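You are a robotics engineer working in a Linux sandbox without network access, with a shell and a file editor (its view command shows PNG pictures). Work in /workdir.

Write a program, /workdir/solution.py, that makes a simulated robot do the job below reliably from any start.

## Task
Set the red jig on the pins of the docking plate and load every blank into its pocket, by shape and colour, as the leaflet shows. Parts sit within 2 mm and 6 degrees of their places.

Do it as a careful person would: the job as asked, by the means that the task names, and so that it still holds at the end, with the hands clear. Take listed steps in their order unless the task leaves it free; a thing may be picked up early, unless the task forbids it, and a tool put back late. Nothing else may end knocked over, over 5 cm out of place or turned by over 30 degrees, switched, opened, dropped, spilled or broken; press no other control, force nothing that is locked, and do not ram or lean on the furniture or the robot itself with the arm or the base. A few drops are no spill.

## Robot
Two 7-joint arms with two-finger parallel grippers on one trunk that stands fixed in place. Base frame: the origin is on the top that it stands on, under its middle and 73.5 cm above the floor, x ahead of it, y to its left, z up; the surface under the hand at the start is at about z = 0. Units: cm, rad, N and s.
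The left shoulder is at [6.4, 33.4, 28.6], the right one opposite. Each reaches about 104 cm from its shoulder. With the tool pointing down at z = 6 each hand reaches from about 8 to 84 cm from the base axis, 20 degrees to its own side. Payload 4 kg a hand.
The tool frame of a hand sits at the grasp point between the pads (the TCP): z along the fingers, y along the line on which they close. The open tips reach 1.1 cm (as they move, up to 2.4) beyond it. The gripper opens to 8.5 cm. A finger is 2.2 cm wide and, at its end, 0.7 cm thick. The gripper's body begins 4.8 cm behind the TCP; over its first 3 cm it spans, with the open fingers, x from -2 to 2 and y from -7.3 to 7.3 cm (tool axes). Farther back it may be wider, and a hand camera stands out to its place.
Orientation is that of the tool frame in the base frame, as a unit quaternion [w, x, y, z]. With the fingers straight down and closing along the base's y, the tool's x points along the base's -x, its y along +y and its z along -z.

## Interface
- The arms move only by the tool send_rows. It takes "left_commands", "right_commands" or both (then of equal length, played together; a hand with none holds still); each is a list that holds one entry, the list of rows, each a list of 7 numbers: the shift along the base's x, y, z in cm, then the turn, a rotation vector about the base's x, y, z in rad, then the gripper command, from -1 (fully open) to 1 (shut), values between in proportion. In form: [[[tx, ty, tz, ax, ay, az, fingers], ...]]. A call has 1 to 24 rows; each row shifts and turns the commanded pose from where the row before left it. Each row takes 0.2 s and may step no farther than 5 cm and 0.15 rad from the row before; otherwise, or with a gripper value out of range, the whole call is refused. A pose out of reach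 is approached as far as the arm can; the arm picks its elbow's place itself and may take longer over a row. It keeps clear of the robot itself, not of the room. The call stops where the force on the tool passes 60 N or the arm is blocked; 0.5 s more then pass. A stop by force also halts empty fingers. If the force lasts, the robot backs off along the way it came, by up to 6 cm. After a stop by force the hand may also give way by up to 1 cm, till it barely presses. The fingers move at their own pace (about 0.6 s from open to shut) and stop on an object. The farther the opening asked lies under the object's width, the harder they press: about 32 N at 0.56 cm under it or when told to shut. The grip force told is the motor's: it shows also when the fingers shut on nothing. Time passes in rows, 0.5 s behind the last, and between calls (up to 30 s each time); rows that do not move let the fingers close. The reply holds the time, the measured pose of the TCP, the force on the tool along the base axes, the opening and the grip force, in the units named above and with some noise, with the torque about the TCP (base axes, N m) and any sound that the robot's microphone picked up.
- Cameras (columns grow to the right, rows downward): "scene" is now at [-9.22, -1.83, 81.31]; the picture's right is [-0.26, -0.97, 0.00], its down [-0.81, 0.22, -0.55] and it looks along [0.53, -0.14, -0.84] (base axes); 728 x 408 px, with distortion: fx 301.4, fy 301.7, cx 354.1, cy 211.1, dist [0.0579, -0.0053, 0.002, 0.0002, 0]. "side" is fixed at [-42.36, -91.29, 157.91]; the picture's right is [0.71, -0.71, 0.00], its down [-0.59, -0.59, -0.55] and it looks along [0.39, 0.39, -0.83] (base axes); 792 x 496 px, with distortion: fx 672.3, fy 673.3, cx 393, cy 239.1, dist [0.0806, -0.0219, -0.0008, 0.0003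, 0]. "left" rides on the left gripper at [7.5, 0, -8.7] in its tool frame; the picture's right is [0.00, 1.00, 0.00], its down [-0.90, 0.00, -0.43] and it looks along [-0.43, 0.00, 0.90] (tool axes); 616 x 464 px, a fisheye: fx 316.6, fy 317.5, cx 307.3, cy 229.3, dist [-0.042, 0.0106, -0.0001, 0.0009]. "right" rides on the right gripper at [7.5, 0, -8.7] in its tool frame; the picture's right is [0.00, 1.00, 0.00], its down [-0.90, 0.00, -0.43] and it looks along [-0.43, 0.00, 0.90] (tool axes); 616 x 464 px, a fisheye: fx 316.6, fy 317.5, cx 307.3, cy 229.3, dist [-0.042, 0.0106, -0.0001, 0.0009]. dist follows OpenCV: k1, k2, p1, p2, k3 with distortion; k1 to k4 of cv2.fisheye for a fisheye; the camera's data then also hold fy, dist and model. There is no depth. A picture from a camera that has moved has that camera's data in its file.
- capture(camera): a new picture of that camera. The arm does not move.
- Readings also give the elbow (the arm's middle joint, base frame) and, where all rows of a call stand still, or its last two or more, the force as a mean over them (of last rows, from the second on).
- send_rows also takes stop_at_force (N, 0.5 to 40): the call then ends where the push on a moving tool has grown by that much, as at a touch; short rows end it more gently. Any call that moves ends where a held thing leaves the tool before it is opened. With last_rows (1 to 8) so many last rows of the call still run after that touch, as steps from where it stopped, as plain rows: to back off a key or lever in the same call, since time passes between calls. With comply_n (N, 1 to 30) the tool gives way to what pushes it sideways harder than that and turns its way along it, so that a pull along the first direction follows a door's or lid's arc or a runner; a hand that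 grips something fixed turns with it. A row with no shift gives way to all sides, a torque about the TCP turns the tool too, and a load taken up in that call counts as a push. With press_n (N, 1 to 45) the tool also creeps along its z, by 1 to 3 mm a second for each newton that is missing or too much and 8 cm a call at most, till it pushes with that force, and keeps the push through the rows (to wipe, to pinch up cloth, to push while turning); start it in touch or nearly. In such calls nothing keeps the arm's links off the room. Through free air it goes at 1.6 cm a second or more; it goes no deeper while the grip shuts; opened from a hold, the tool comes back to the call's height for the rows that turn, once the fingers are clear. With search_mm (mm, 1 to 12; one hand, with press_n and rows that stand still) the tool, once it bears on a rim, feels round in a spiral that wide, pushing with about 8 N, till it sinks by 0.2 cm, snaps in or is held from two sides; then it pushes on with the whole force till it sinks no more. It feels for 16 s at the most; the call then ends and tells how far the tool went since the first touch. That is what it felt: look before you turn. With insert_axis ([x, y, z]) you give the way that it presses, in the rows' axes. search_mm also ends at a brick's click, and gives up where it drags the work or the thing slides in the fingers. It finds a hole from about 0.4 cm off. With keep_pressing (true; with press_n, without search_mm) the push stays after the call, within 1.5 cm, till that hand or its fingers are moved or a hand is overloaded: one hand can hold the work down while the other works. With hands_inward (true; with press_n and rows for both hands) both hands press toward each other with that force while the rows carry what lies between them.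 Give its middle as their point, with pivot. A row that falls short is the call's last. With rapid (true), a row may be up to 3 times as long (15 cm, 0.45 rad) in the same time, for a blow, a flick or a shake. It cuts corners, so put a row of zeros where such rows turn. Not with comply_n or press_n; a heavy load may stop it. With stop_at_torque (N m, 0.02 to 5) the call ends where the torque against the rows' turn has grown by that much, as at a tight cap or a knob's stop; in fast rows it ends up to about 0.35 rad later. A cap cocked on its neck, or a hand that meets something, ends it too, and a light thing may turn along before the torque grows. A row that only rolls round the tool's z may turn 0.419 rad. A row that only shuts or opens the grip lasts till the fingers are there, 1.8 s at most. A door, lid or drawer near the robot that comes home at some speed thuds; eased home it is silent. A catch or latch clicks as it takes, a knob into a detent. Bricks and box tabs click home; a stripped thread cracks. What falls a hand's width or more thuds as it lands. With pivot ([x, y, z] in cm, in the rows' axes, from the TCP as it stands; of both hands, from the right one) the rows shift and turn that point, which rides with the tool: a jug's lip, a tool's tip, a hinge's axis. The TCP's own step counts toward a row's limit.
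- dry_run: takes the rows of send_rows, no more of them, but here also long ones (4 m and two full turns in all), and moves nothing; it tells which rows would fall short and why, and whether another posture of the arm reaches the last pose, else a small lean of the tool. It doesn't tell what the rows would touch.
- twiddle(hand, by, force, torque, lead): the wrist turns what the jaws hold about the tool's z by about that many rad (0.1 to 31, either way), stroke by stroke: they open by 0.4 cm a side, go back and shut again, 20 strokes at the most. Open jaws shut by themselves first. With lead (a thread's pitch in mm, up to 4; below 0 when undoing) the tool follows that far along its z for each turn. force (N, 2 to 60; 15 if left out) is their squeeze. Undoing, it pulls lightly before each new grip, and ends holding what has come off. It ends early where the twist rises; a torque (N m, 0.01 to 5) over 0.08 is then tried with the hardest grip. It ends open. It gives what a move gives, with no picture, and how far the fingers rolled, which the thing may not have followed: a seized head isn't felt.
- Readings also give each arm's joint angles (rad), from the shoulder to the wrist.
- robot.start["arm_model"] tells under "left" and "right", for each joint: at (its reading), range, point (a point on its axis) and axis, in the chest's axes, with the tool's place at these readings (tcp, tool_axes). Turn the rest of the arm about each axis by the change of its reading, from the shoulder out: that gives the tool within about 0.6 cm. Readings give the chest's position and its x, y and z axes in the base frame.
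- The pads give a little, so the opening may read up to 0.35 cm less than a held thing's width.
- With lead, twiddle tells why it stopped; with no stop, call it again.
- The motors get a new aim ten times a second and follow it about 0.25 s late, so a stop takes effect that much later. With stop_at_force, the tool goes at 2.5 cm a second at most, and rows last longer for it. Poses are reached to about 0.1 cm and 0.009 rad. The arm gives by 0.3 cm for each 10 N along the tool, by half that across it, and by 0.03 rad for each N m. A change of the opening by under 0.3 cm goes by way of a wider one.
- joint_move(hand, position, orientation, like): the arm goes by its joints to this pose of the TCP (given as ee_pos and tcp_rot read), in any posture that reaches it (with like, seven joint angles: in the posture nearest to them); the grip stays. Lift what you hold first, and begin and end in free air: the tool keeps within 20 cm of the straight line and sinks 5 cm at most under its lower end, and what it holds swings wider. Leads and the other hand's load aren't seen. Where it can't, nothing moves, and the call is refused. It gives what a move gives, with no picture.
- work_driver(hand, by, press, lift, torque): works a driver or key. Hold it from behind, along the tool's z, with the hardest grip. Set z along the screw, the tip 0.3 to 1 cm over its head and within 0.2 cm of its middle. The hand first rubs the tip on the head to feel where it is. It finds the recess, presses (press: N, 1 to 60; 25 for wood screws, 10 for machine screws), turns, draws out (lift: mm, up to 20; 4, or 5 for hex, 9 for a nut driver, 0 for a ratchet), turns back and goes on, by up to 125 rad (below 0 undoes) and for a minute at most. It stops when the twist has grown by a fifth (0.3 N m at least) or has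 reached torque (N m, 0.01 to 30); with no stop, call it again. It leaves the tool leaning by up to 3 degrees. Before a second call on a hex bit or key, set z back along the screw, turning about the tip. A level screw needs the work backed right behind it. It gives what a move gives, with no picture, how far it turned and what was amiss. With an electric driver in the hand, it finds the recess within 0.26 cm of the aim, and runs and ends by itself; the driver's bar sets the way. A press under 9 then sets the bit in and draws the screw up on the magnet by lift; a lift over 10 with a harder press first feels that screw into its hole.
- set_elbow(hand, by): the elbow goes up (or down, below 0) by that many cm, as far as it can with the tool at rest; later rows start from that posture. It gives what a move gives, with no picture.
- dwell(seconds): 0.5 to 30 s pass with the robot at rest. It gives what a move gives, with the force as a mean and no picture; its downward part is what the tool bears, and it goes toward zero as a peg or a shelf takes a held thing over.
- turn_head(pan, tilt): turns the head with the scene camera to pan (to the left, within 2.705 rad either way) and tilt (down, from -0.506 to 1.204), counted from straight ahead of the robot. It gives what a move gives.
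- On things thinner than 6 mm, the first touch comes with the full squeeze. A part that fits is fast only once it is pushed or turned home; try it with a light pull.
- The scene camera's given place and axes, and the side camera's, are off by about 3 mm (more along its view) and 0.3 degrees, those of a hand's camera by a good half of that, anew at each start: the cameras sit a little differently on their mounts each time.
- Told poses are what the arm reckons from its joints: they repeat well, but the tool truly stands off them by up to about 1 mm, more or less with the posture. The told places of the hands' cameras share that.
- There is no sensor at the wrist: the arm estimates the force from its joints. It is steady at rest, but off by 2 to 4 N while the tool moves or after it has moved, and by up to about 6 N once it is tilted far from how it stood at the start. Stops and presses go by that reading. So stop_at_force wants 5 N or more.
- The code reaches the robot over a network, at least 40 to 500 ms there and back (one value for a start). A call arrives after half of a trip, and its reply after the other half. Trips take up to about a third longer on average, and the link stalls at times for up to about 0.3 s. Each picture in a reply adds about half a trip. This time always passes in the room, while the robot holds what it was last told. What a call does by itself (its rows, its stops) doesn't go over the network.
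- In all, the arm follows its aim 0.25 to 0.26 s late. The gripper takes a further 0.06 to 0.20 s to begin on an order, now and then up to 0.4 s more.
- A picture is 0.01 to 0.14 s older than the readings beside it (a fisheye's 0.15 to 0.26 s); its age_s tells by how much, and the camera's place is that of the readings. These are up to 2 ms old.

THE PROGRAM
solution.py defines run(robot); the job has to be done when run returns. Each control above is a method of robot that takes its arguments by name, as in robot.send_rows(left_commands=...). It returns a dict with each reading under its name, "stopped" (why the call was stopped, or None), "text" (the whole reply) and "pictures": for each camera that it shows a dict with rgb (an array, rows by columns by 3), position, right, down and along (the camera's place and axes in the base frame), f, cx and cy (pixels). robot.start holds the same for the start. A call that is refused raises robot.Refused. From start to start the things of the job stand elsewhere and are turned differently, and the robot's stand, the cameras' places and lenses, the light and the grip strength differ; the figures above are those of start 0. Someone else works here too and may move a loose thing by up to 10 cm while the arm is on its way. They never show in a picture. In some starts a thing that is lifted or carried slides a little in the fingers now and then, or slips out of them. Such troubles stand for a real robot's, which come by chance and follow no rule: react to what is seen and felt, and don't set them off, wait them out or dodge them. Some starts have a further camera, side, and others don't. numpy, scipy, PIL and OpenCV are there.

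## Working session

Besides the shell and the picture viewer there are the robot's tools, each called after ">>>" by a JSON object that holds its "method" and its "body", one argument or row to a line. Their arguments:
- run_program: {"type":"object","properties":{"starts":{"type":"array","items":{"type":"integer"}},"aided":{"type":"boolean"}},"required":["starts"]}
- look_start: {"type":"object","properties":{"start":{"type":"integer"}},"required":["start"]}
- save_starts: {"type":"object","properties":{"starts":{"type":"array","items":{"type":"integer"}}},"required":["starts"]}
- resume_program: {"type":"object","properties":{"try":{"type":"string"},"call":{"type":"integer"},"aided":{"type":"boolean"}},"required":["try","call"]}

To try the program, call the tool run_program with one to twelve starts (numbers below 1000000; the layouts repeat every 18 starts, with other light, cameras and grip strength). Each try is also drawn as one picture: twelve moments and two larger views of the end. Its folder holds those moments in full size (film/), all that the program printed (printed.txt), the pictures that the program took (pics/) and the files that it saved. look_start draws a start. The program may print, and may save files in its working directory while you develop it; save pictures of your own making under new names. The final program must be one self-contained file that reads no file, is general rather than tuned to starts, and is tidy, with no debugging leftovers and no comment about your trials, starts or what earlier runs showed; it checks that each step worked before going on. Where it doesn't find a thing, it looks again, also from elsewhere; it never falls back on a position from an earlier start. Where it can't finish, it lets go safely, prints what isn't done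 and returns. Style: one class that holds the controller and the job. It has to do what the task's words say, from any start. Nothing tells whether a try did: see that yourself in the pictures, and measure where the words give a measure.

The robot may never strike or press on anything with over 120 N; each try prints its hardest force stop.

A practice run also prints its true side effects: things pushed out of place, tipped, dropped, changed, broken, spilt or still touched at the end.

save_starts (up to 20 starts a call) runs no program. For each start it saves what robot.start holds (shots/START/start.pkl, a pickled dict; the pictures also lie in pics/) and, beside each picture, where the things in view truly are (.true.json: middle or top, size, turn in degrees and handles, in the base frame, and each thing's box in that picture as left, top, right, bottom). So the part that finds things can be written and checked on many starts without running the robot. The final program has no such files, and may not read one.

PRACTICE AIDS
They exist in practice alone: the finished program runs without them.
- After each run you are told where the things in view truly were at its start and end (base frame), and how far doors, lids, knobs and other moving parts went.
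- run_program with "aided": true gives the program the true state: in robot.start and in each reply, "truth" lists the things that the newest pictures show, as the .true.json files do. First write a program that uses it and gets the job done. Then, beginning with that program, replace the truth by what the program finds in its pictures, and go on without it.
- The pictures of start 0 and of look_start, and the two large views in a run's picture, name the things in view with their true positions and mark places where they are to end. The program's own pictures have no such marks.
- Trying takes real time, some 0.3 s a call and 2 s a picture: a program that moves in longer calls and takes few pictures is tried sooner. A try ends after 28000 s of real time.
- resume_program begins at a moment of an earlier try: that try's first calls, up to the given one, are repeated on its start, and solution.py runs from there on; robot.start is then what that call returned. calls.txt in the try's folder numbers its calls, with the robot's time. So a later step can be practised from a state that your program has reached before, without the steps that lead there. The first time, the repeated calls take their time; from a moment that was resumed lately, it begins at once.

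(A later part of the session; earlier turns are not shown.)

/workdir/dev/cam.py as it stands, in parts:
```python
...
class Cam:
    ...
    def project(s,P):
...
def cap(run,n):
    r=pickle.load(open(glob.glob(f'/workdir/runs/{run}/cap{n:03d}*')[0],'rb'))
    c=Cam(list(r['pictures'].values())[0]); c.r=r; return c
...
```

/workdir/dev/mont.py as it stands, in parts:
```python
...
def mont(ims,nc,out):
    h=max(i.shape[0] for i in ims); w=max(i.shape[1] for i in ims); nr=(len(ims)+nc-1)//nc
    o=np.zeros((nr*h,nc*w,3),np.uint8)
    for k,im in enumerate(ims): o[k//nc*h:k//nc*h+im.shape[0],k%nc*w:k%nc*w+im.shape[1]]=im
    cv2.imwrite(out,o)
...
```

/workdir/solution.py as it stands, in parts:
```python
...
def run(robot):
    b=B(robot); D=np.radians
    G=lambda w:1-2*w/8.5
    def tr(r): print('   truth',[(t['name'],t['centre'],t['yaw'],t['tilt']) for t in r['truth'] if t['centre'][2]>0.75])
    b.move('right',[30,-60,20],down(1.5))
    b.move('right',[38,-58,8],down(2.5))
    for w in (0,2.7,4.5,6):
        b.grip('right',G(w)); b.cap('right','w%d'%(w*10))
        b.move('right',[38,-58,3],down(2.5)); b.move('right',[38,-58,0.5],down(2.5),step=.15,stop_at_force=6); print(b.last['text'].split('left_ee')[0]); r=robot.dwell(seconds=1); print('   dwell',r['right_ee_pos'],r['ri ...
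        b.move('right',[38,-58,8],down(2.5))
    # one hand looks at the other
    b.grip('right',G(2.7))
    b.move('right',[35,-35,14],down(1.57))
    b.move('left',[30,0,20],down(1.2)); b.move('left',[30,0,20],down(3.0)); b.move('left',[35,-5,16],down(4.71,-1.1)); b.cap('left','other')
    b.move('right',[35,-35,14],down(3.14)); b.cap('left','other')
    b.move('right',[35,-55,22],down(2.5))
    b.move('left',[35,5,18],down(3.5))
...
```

View /workdir/dev/s1.png

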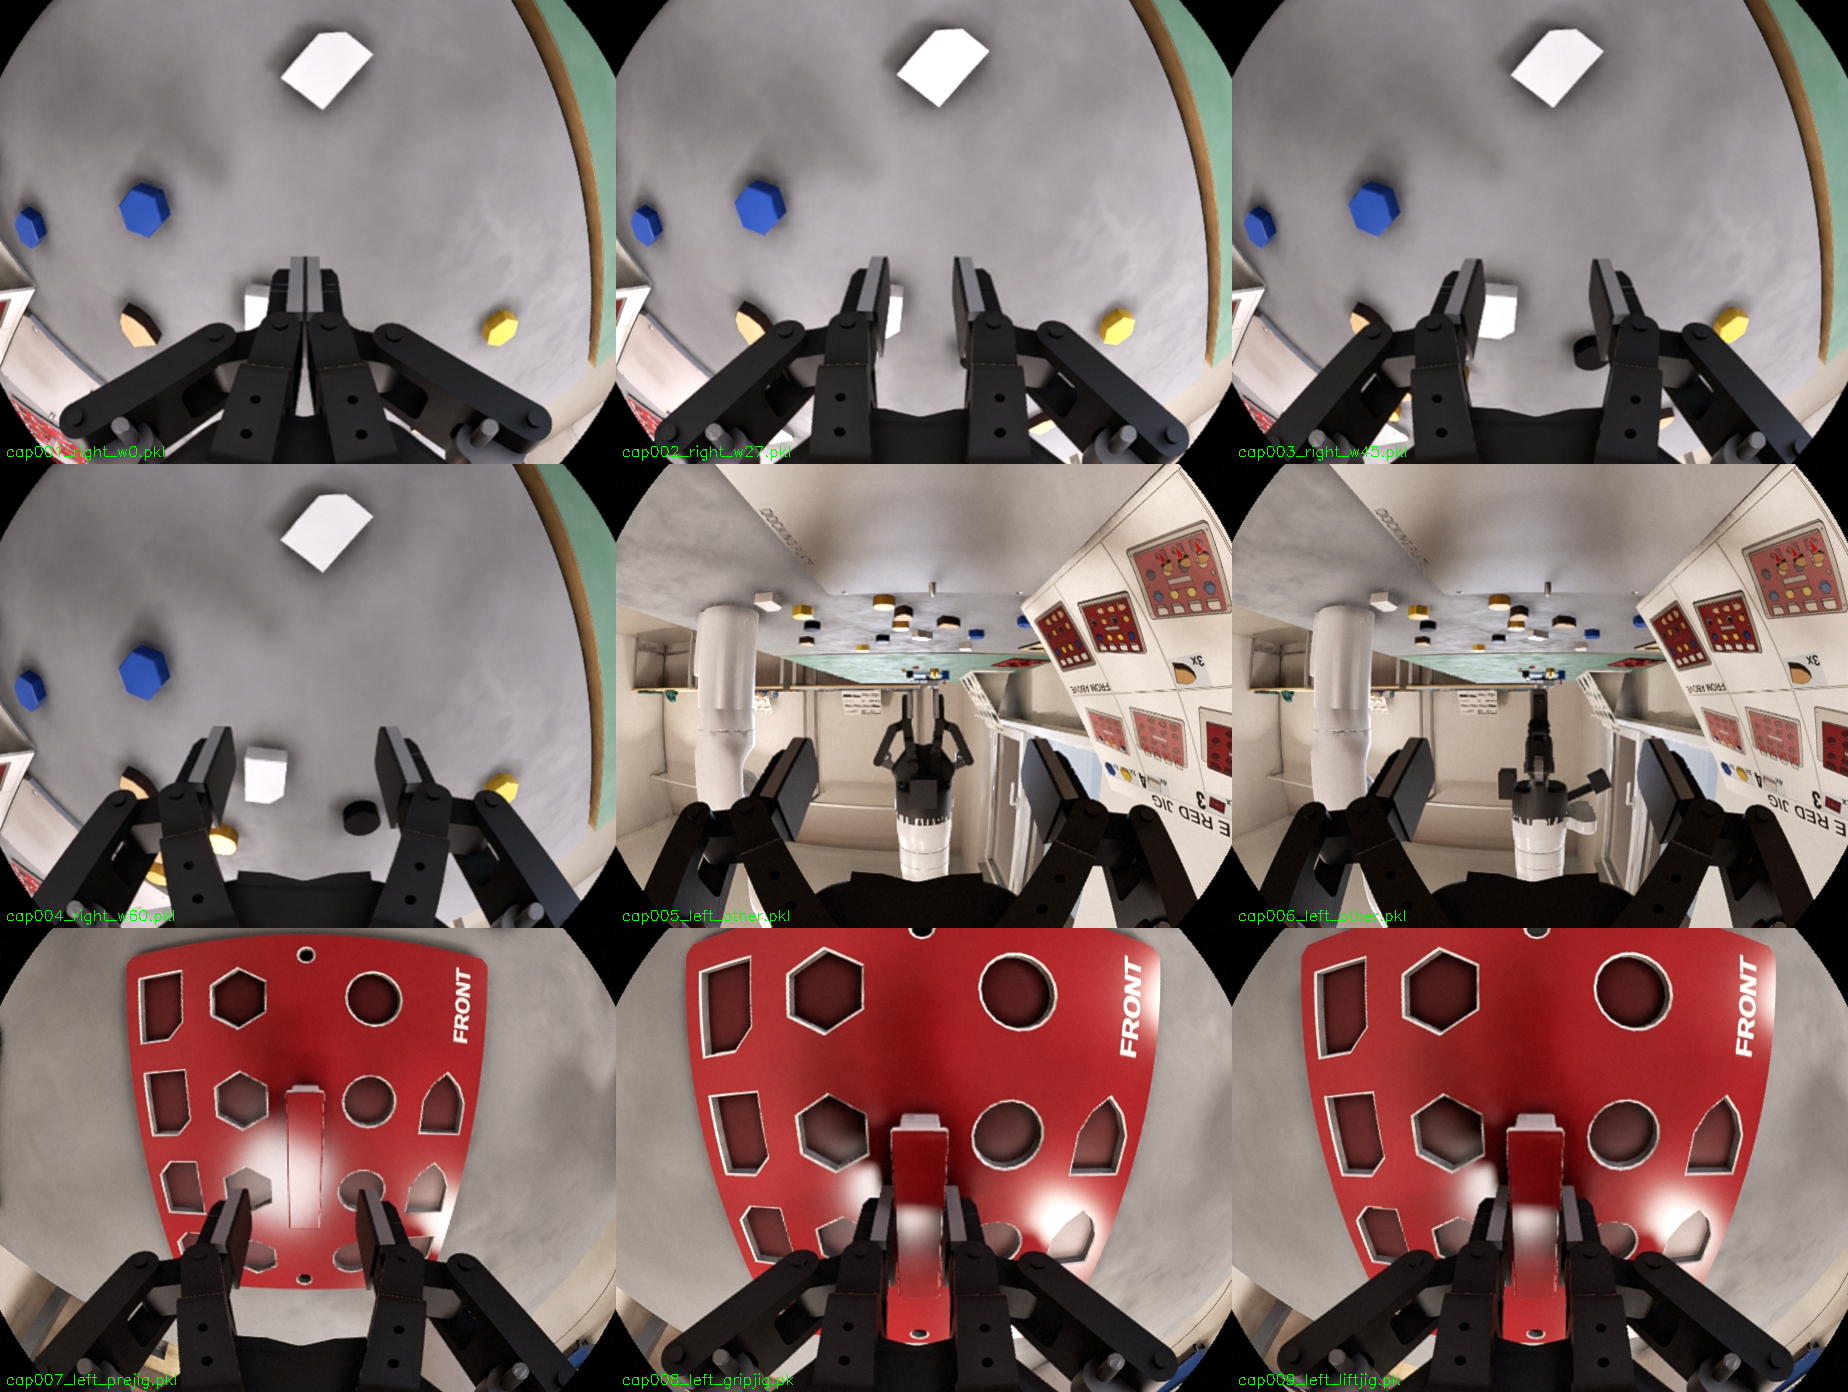

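View /workdir/dev/s2.png

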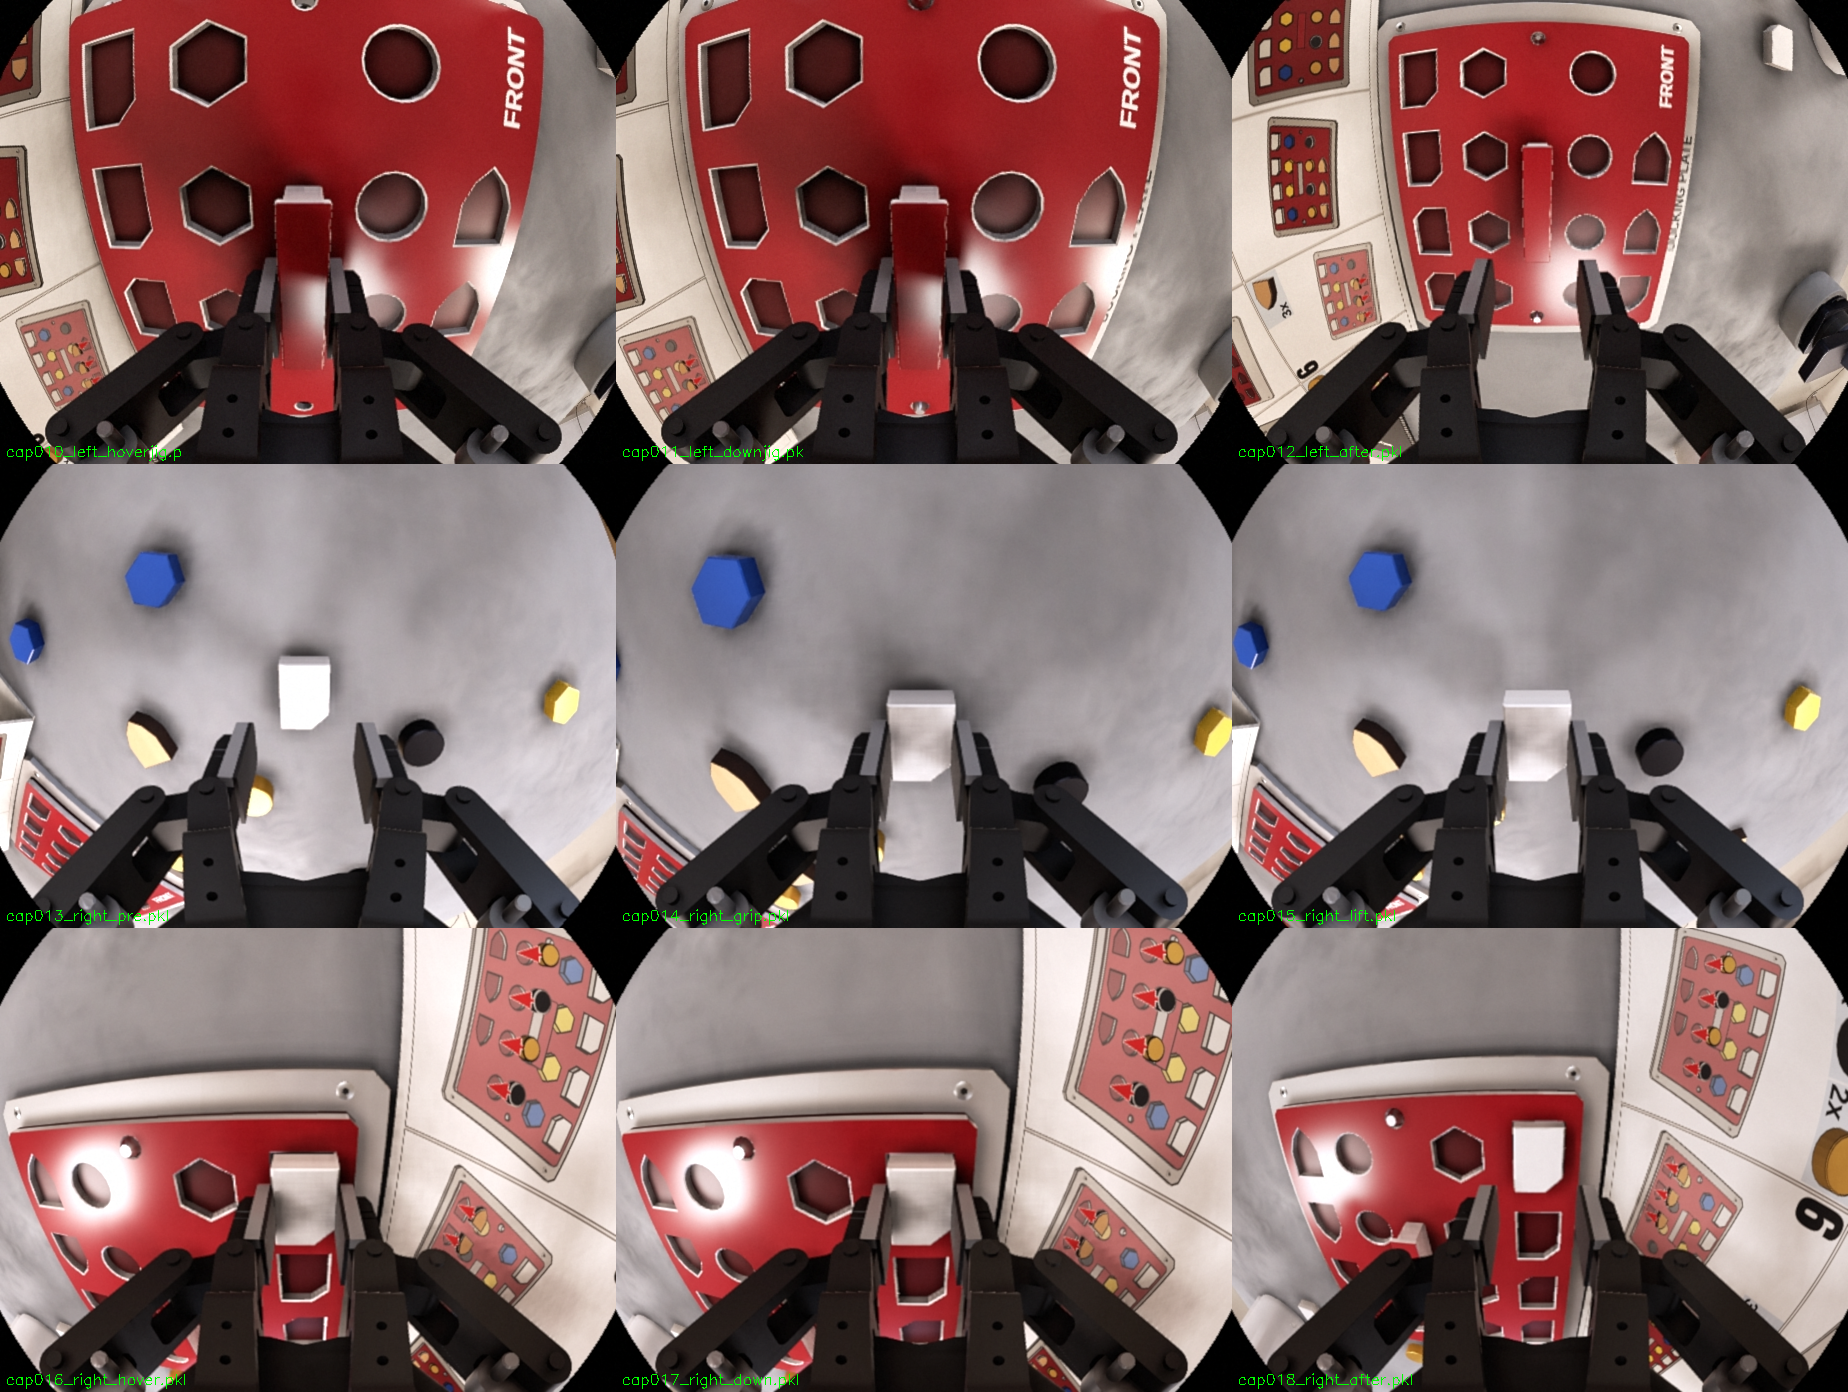

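View /workdir/dev/s3.png

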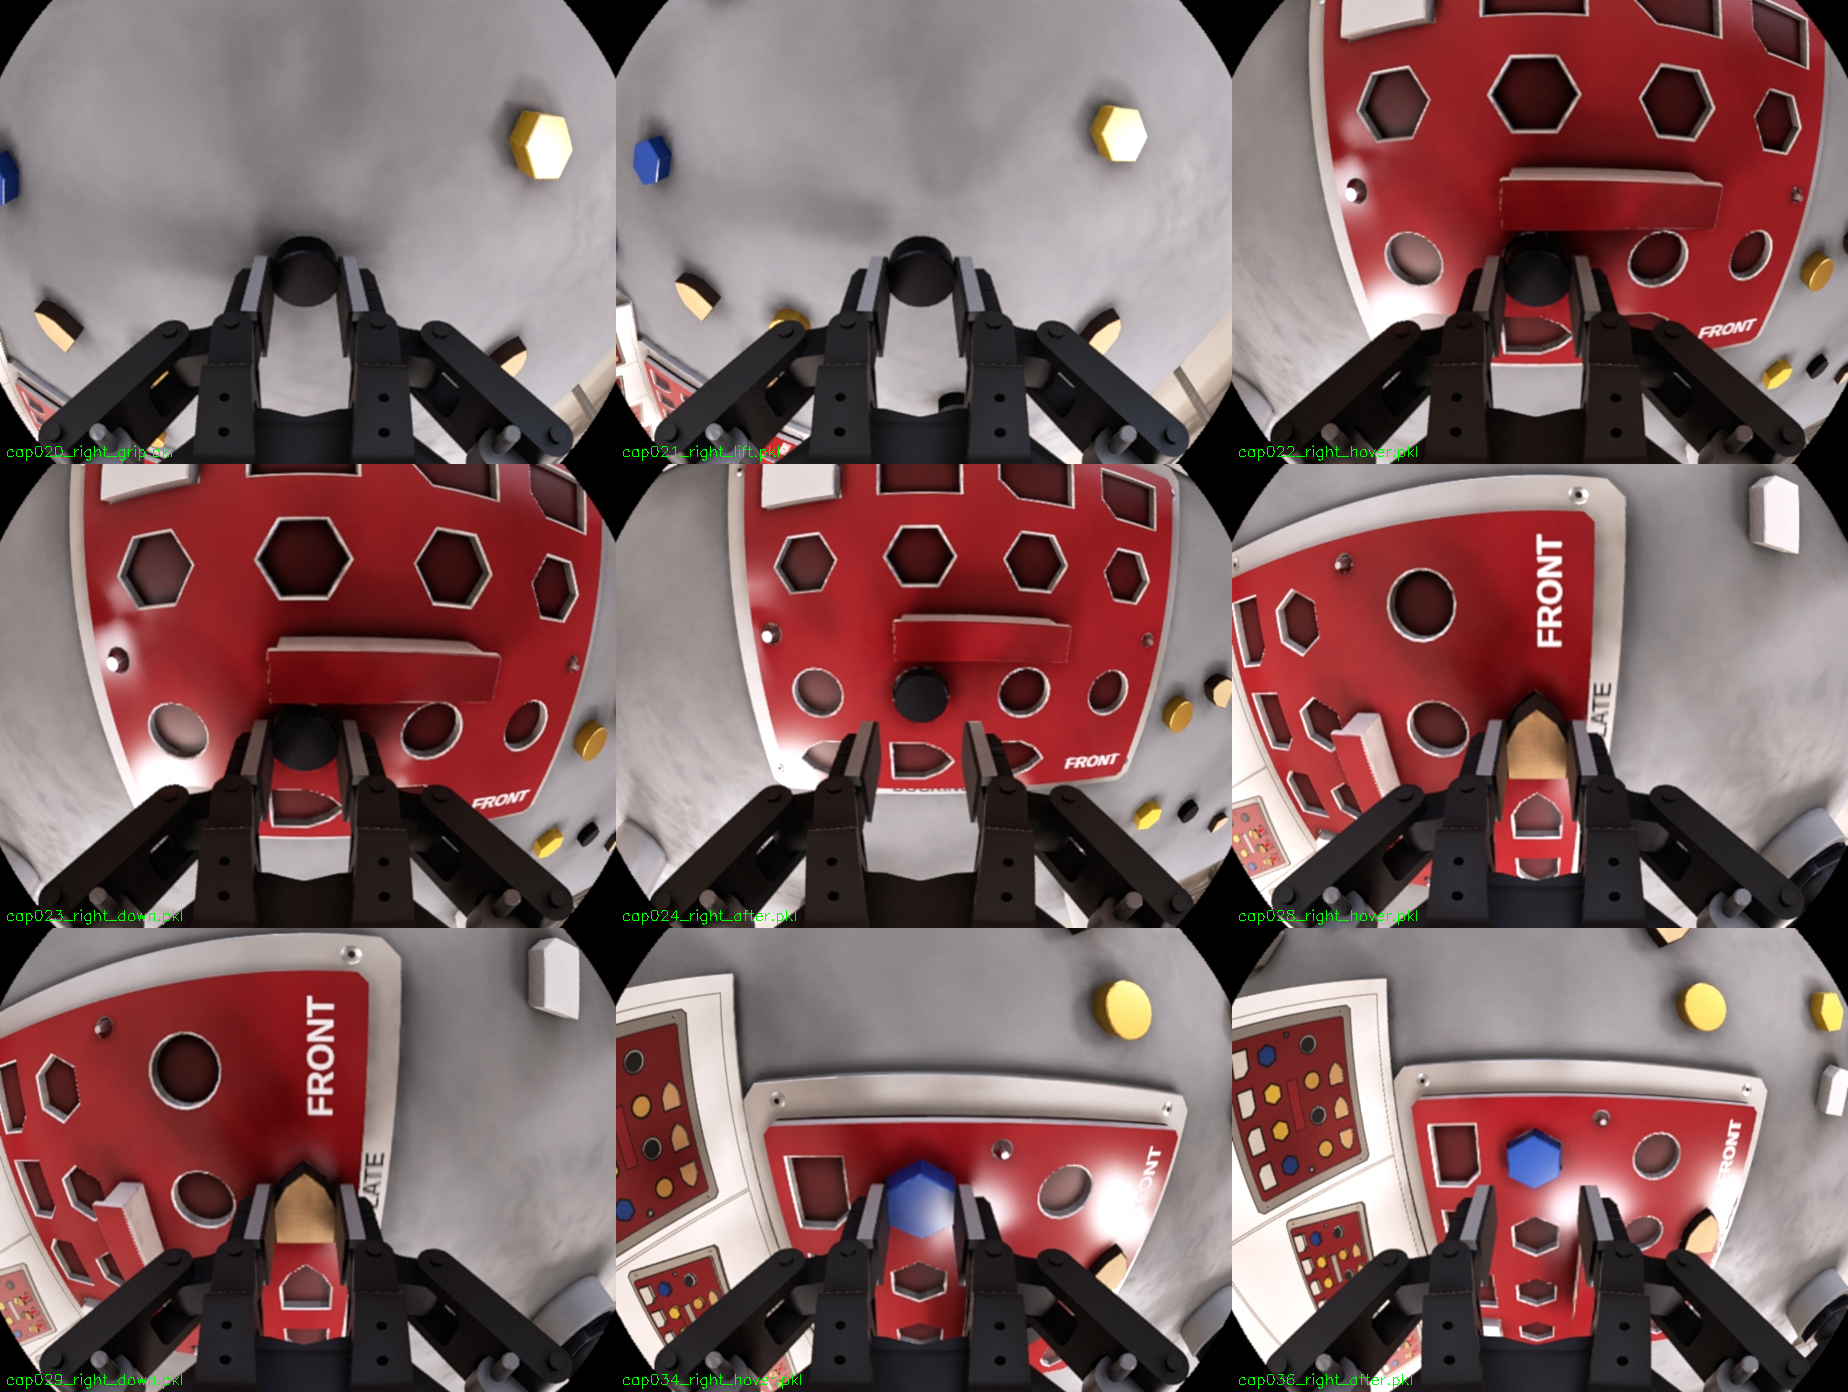

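```bash
cd /workdir; python3 - <<'E'
import sys; sys.path.insert(0,'dev')
from cam import *; from mont import mont
ims=[]
for n,yaw in ((5,1.57),(6,3.14)):
    c=cap('006_start0',n); p=np.array(c.r['last']['right_ee_pos'])
    res=.03; X,Z=np.meshgrid(np.arange(-13,13,res),np.arange(27,-4,-res))
    uv=c.project(np.stack([p[0]+X,p[1]+0*X,p[2]+Z],-1)).astype(np.float32)
    o=cv2.remap(c.rgb,uv[...,0],uv[...,1],cv2.INTER_CUBIC)[:,:,::-1].copy()
    o=(255*(o/255.)**.6).astype(np.uint8)
    for x in range(-12,13,2):
        cv2.putText(o,str(x),(int((x+13)/res)-6,12),0,.4,(0,255,0),1)
        for z in range(-2,27,2):
            cv2.circle(o,(int((x+13)/res),int((27-z)/res)),1,(0,255,0),-1); cv2.putText(o,str(z),(0,int((27-z)/res)+4),0,.4,(0,255,0),1)
    ims.append(o)
mont(ims,2,'dev/s1.png')
E
```

```text
(no output)
```

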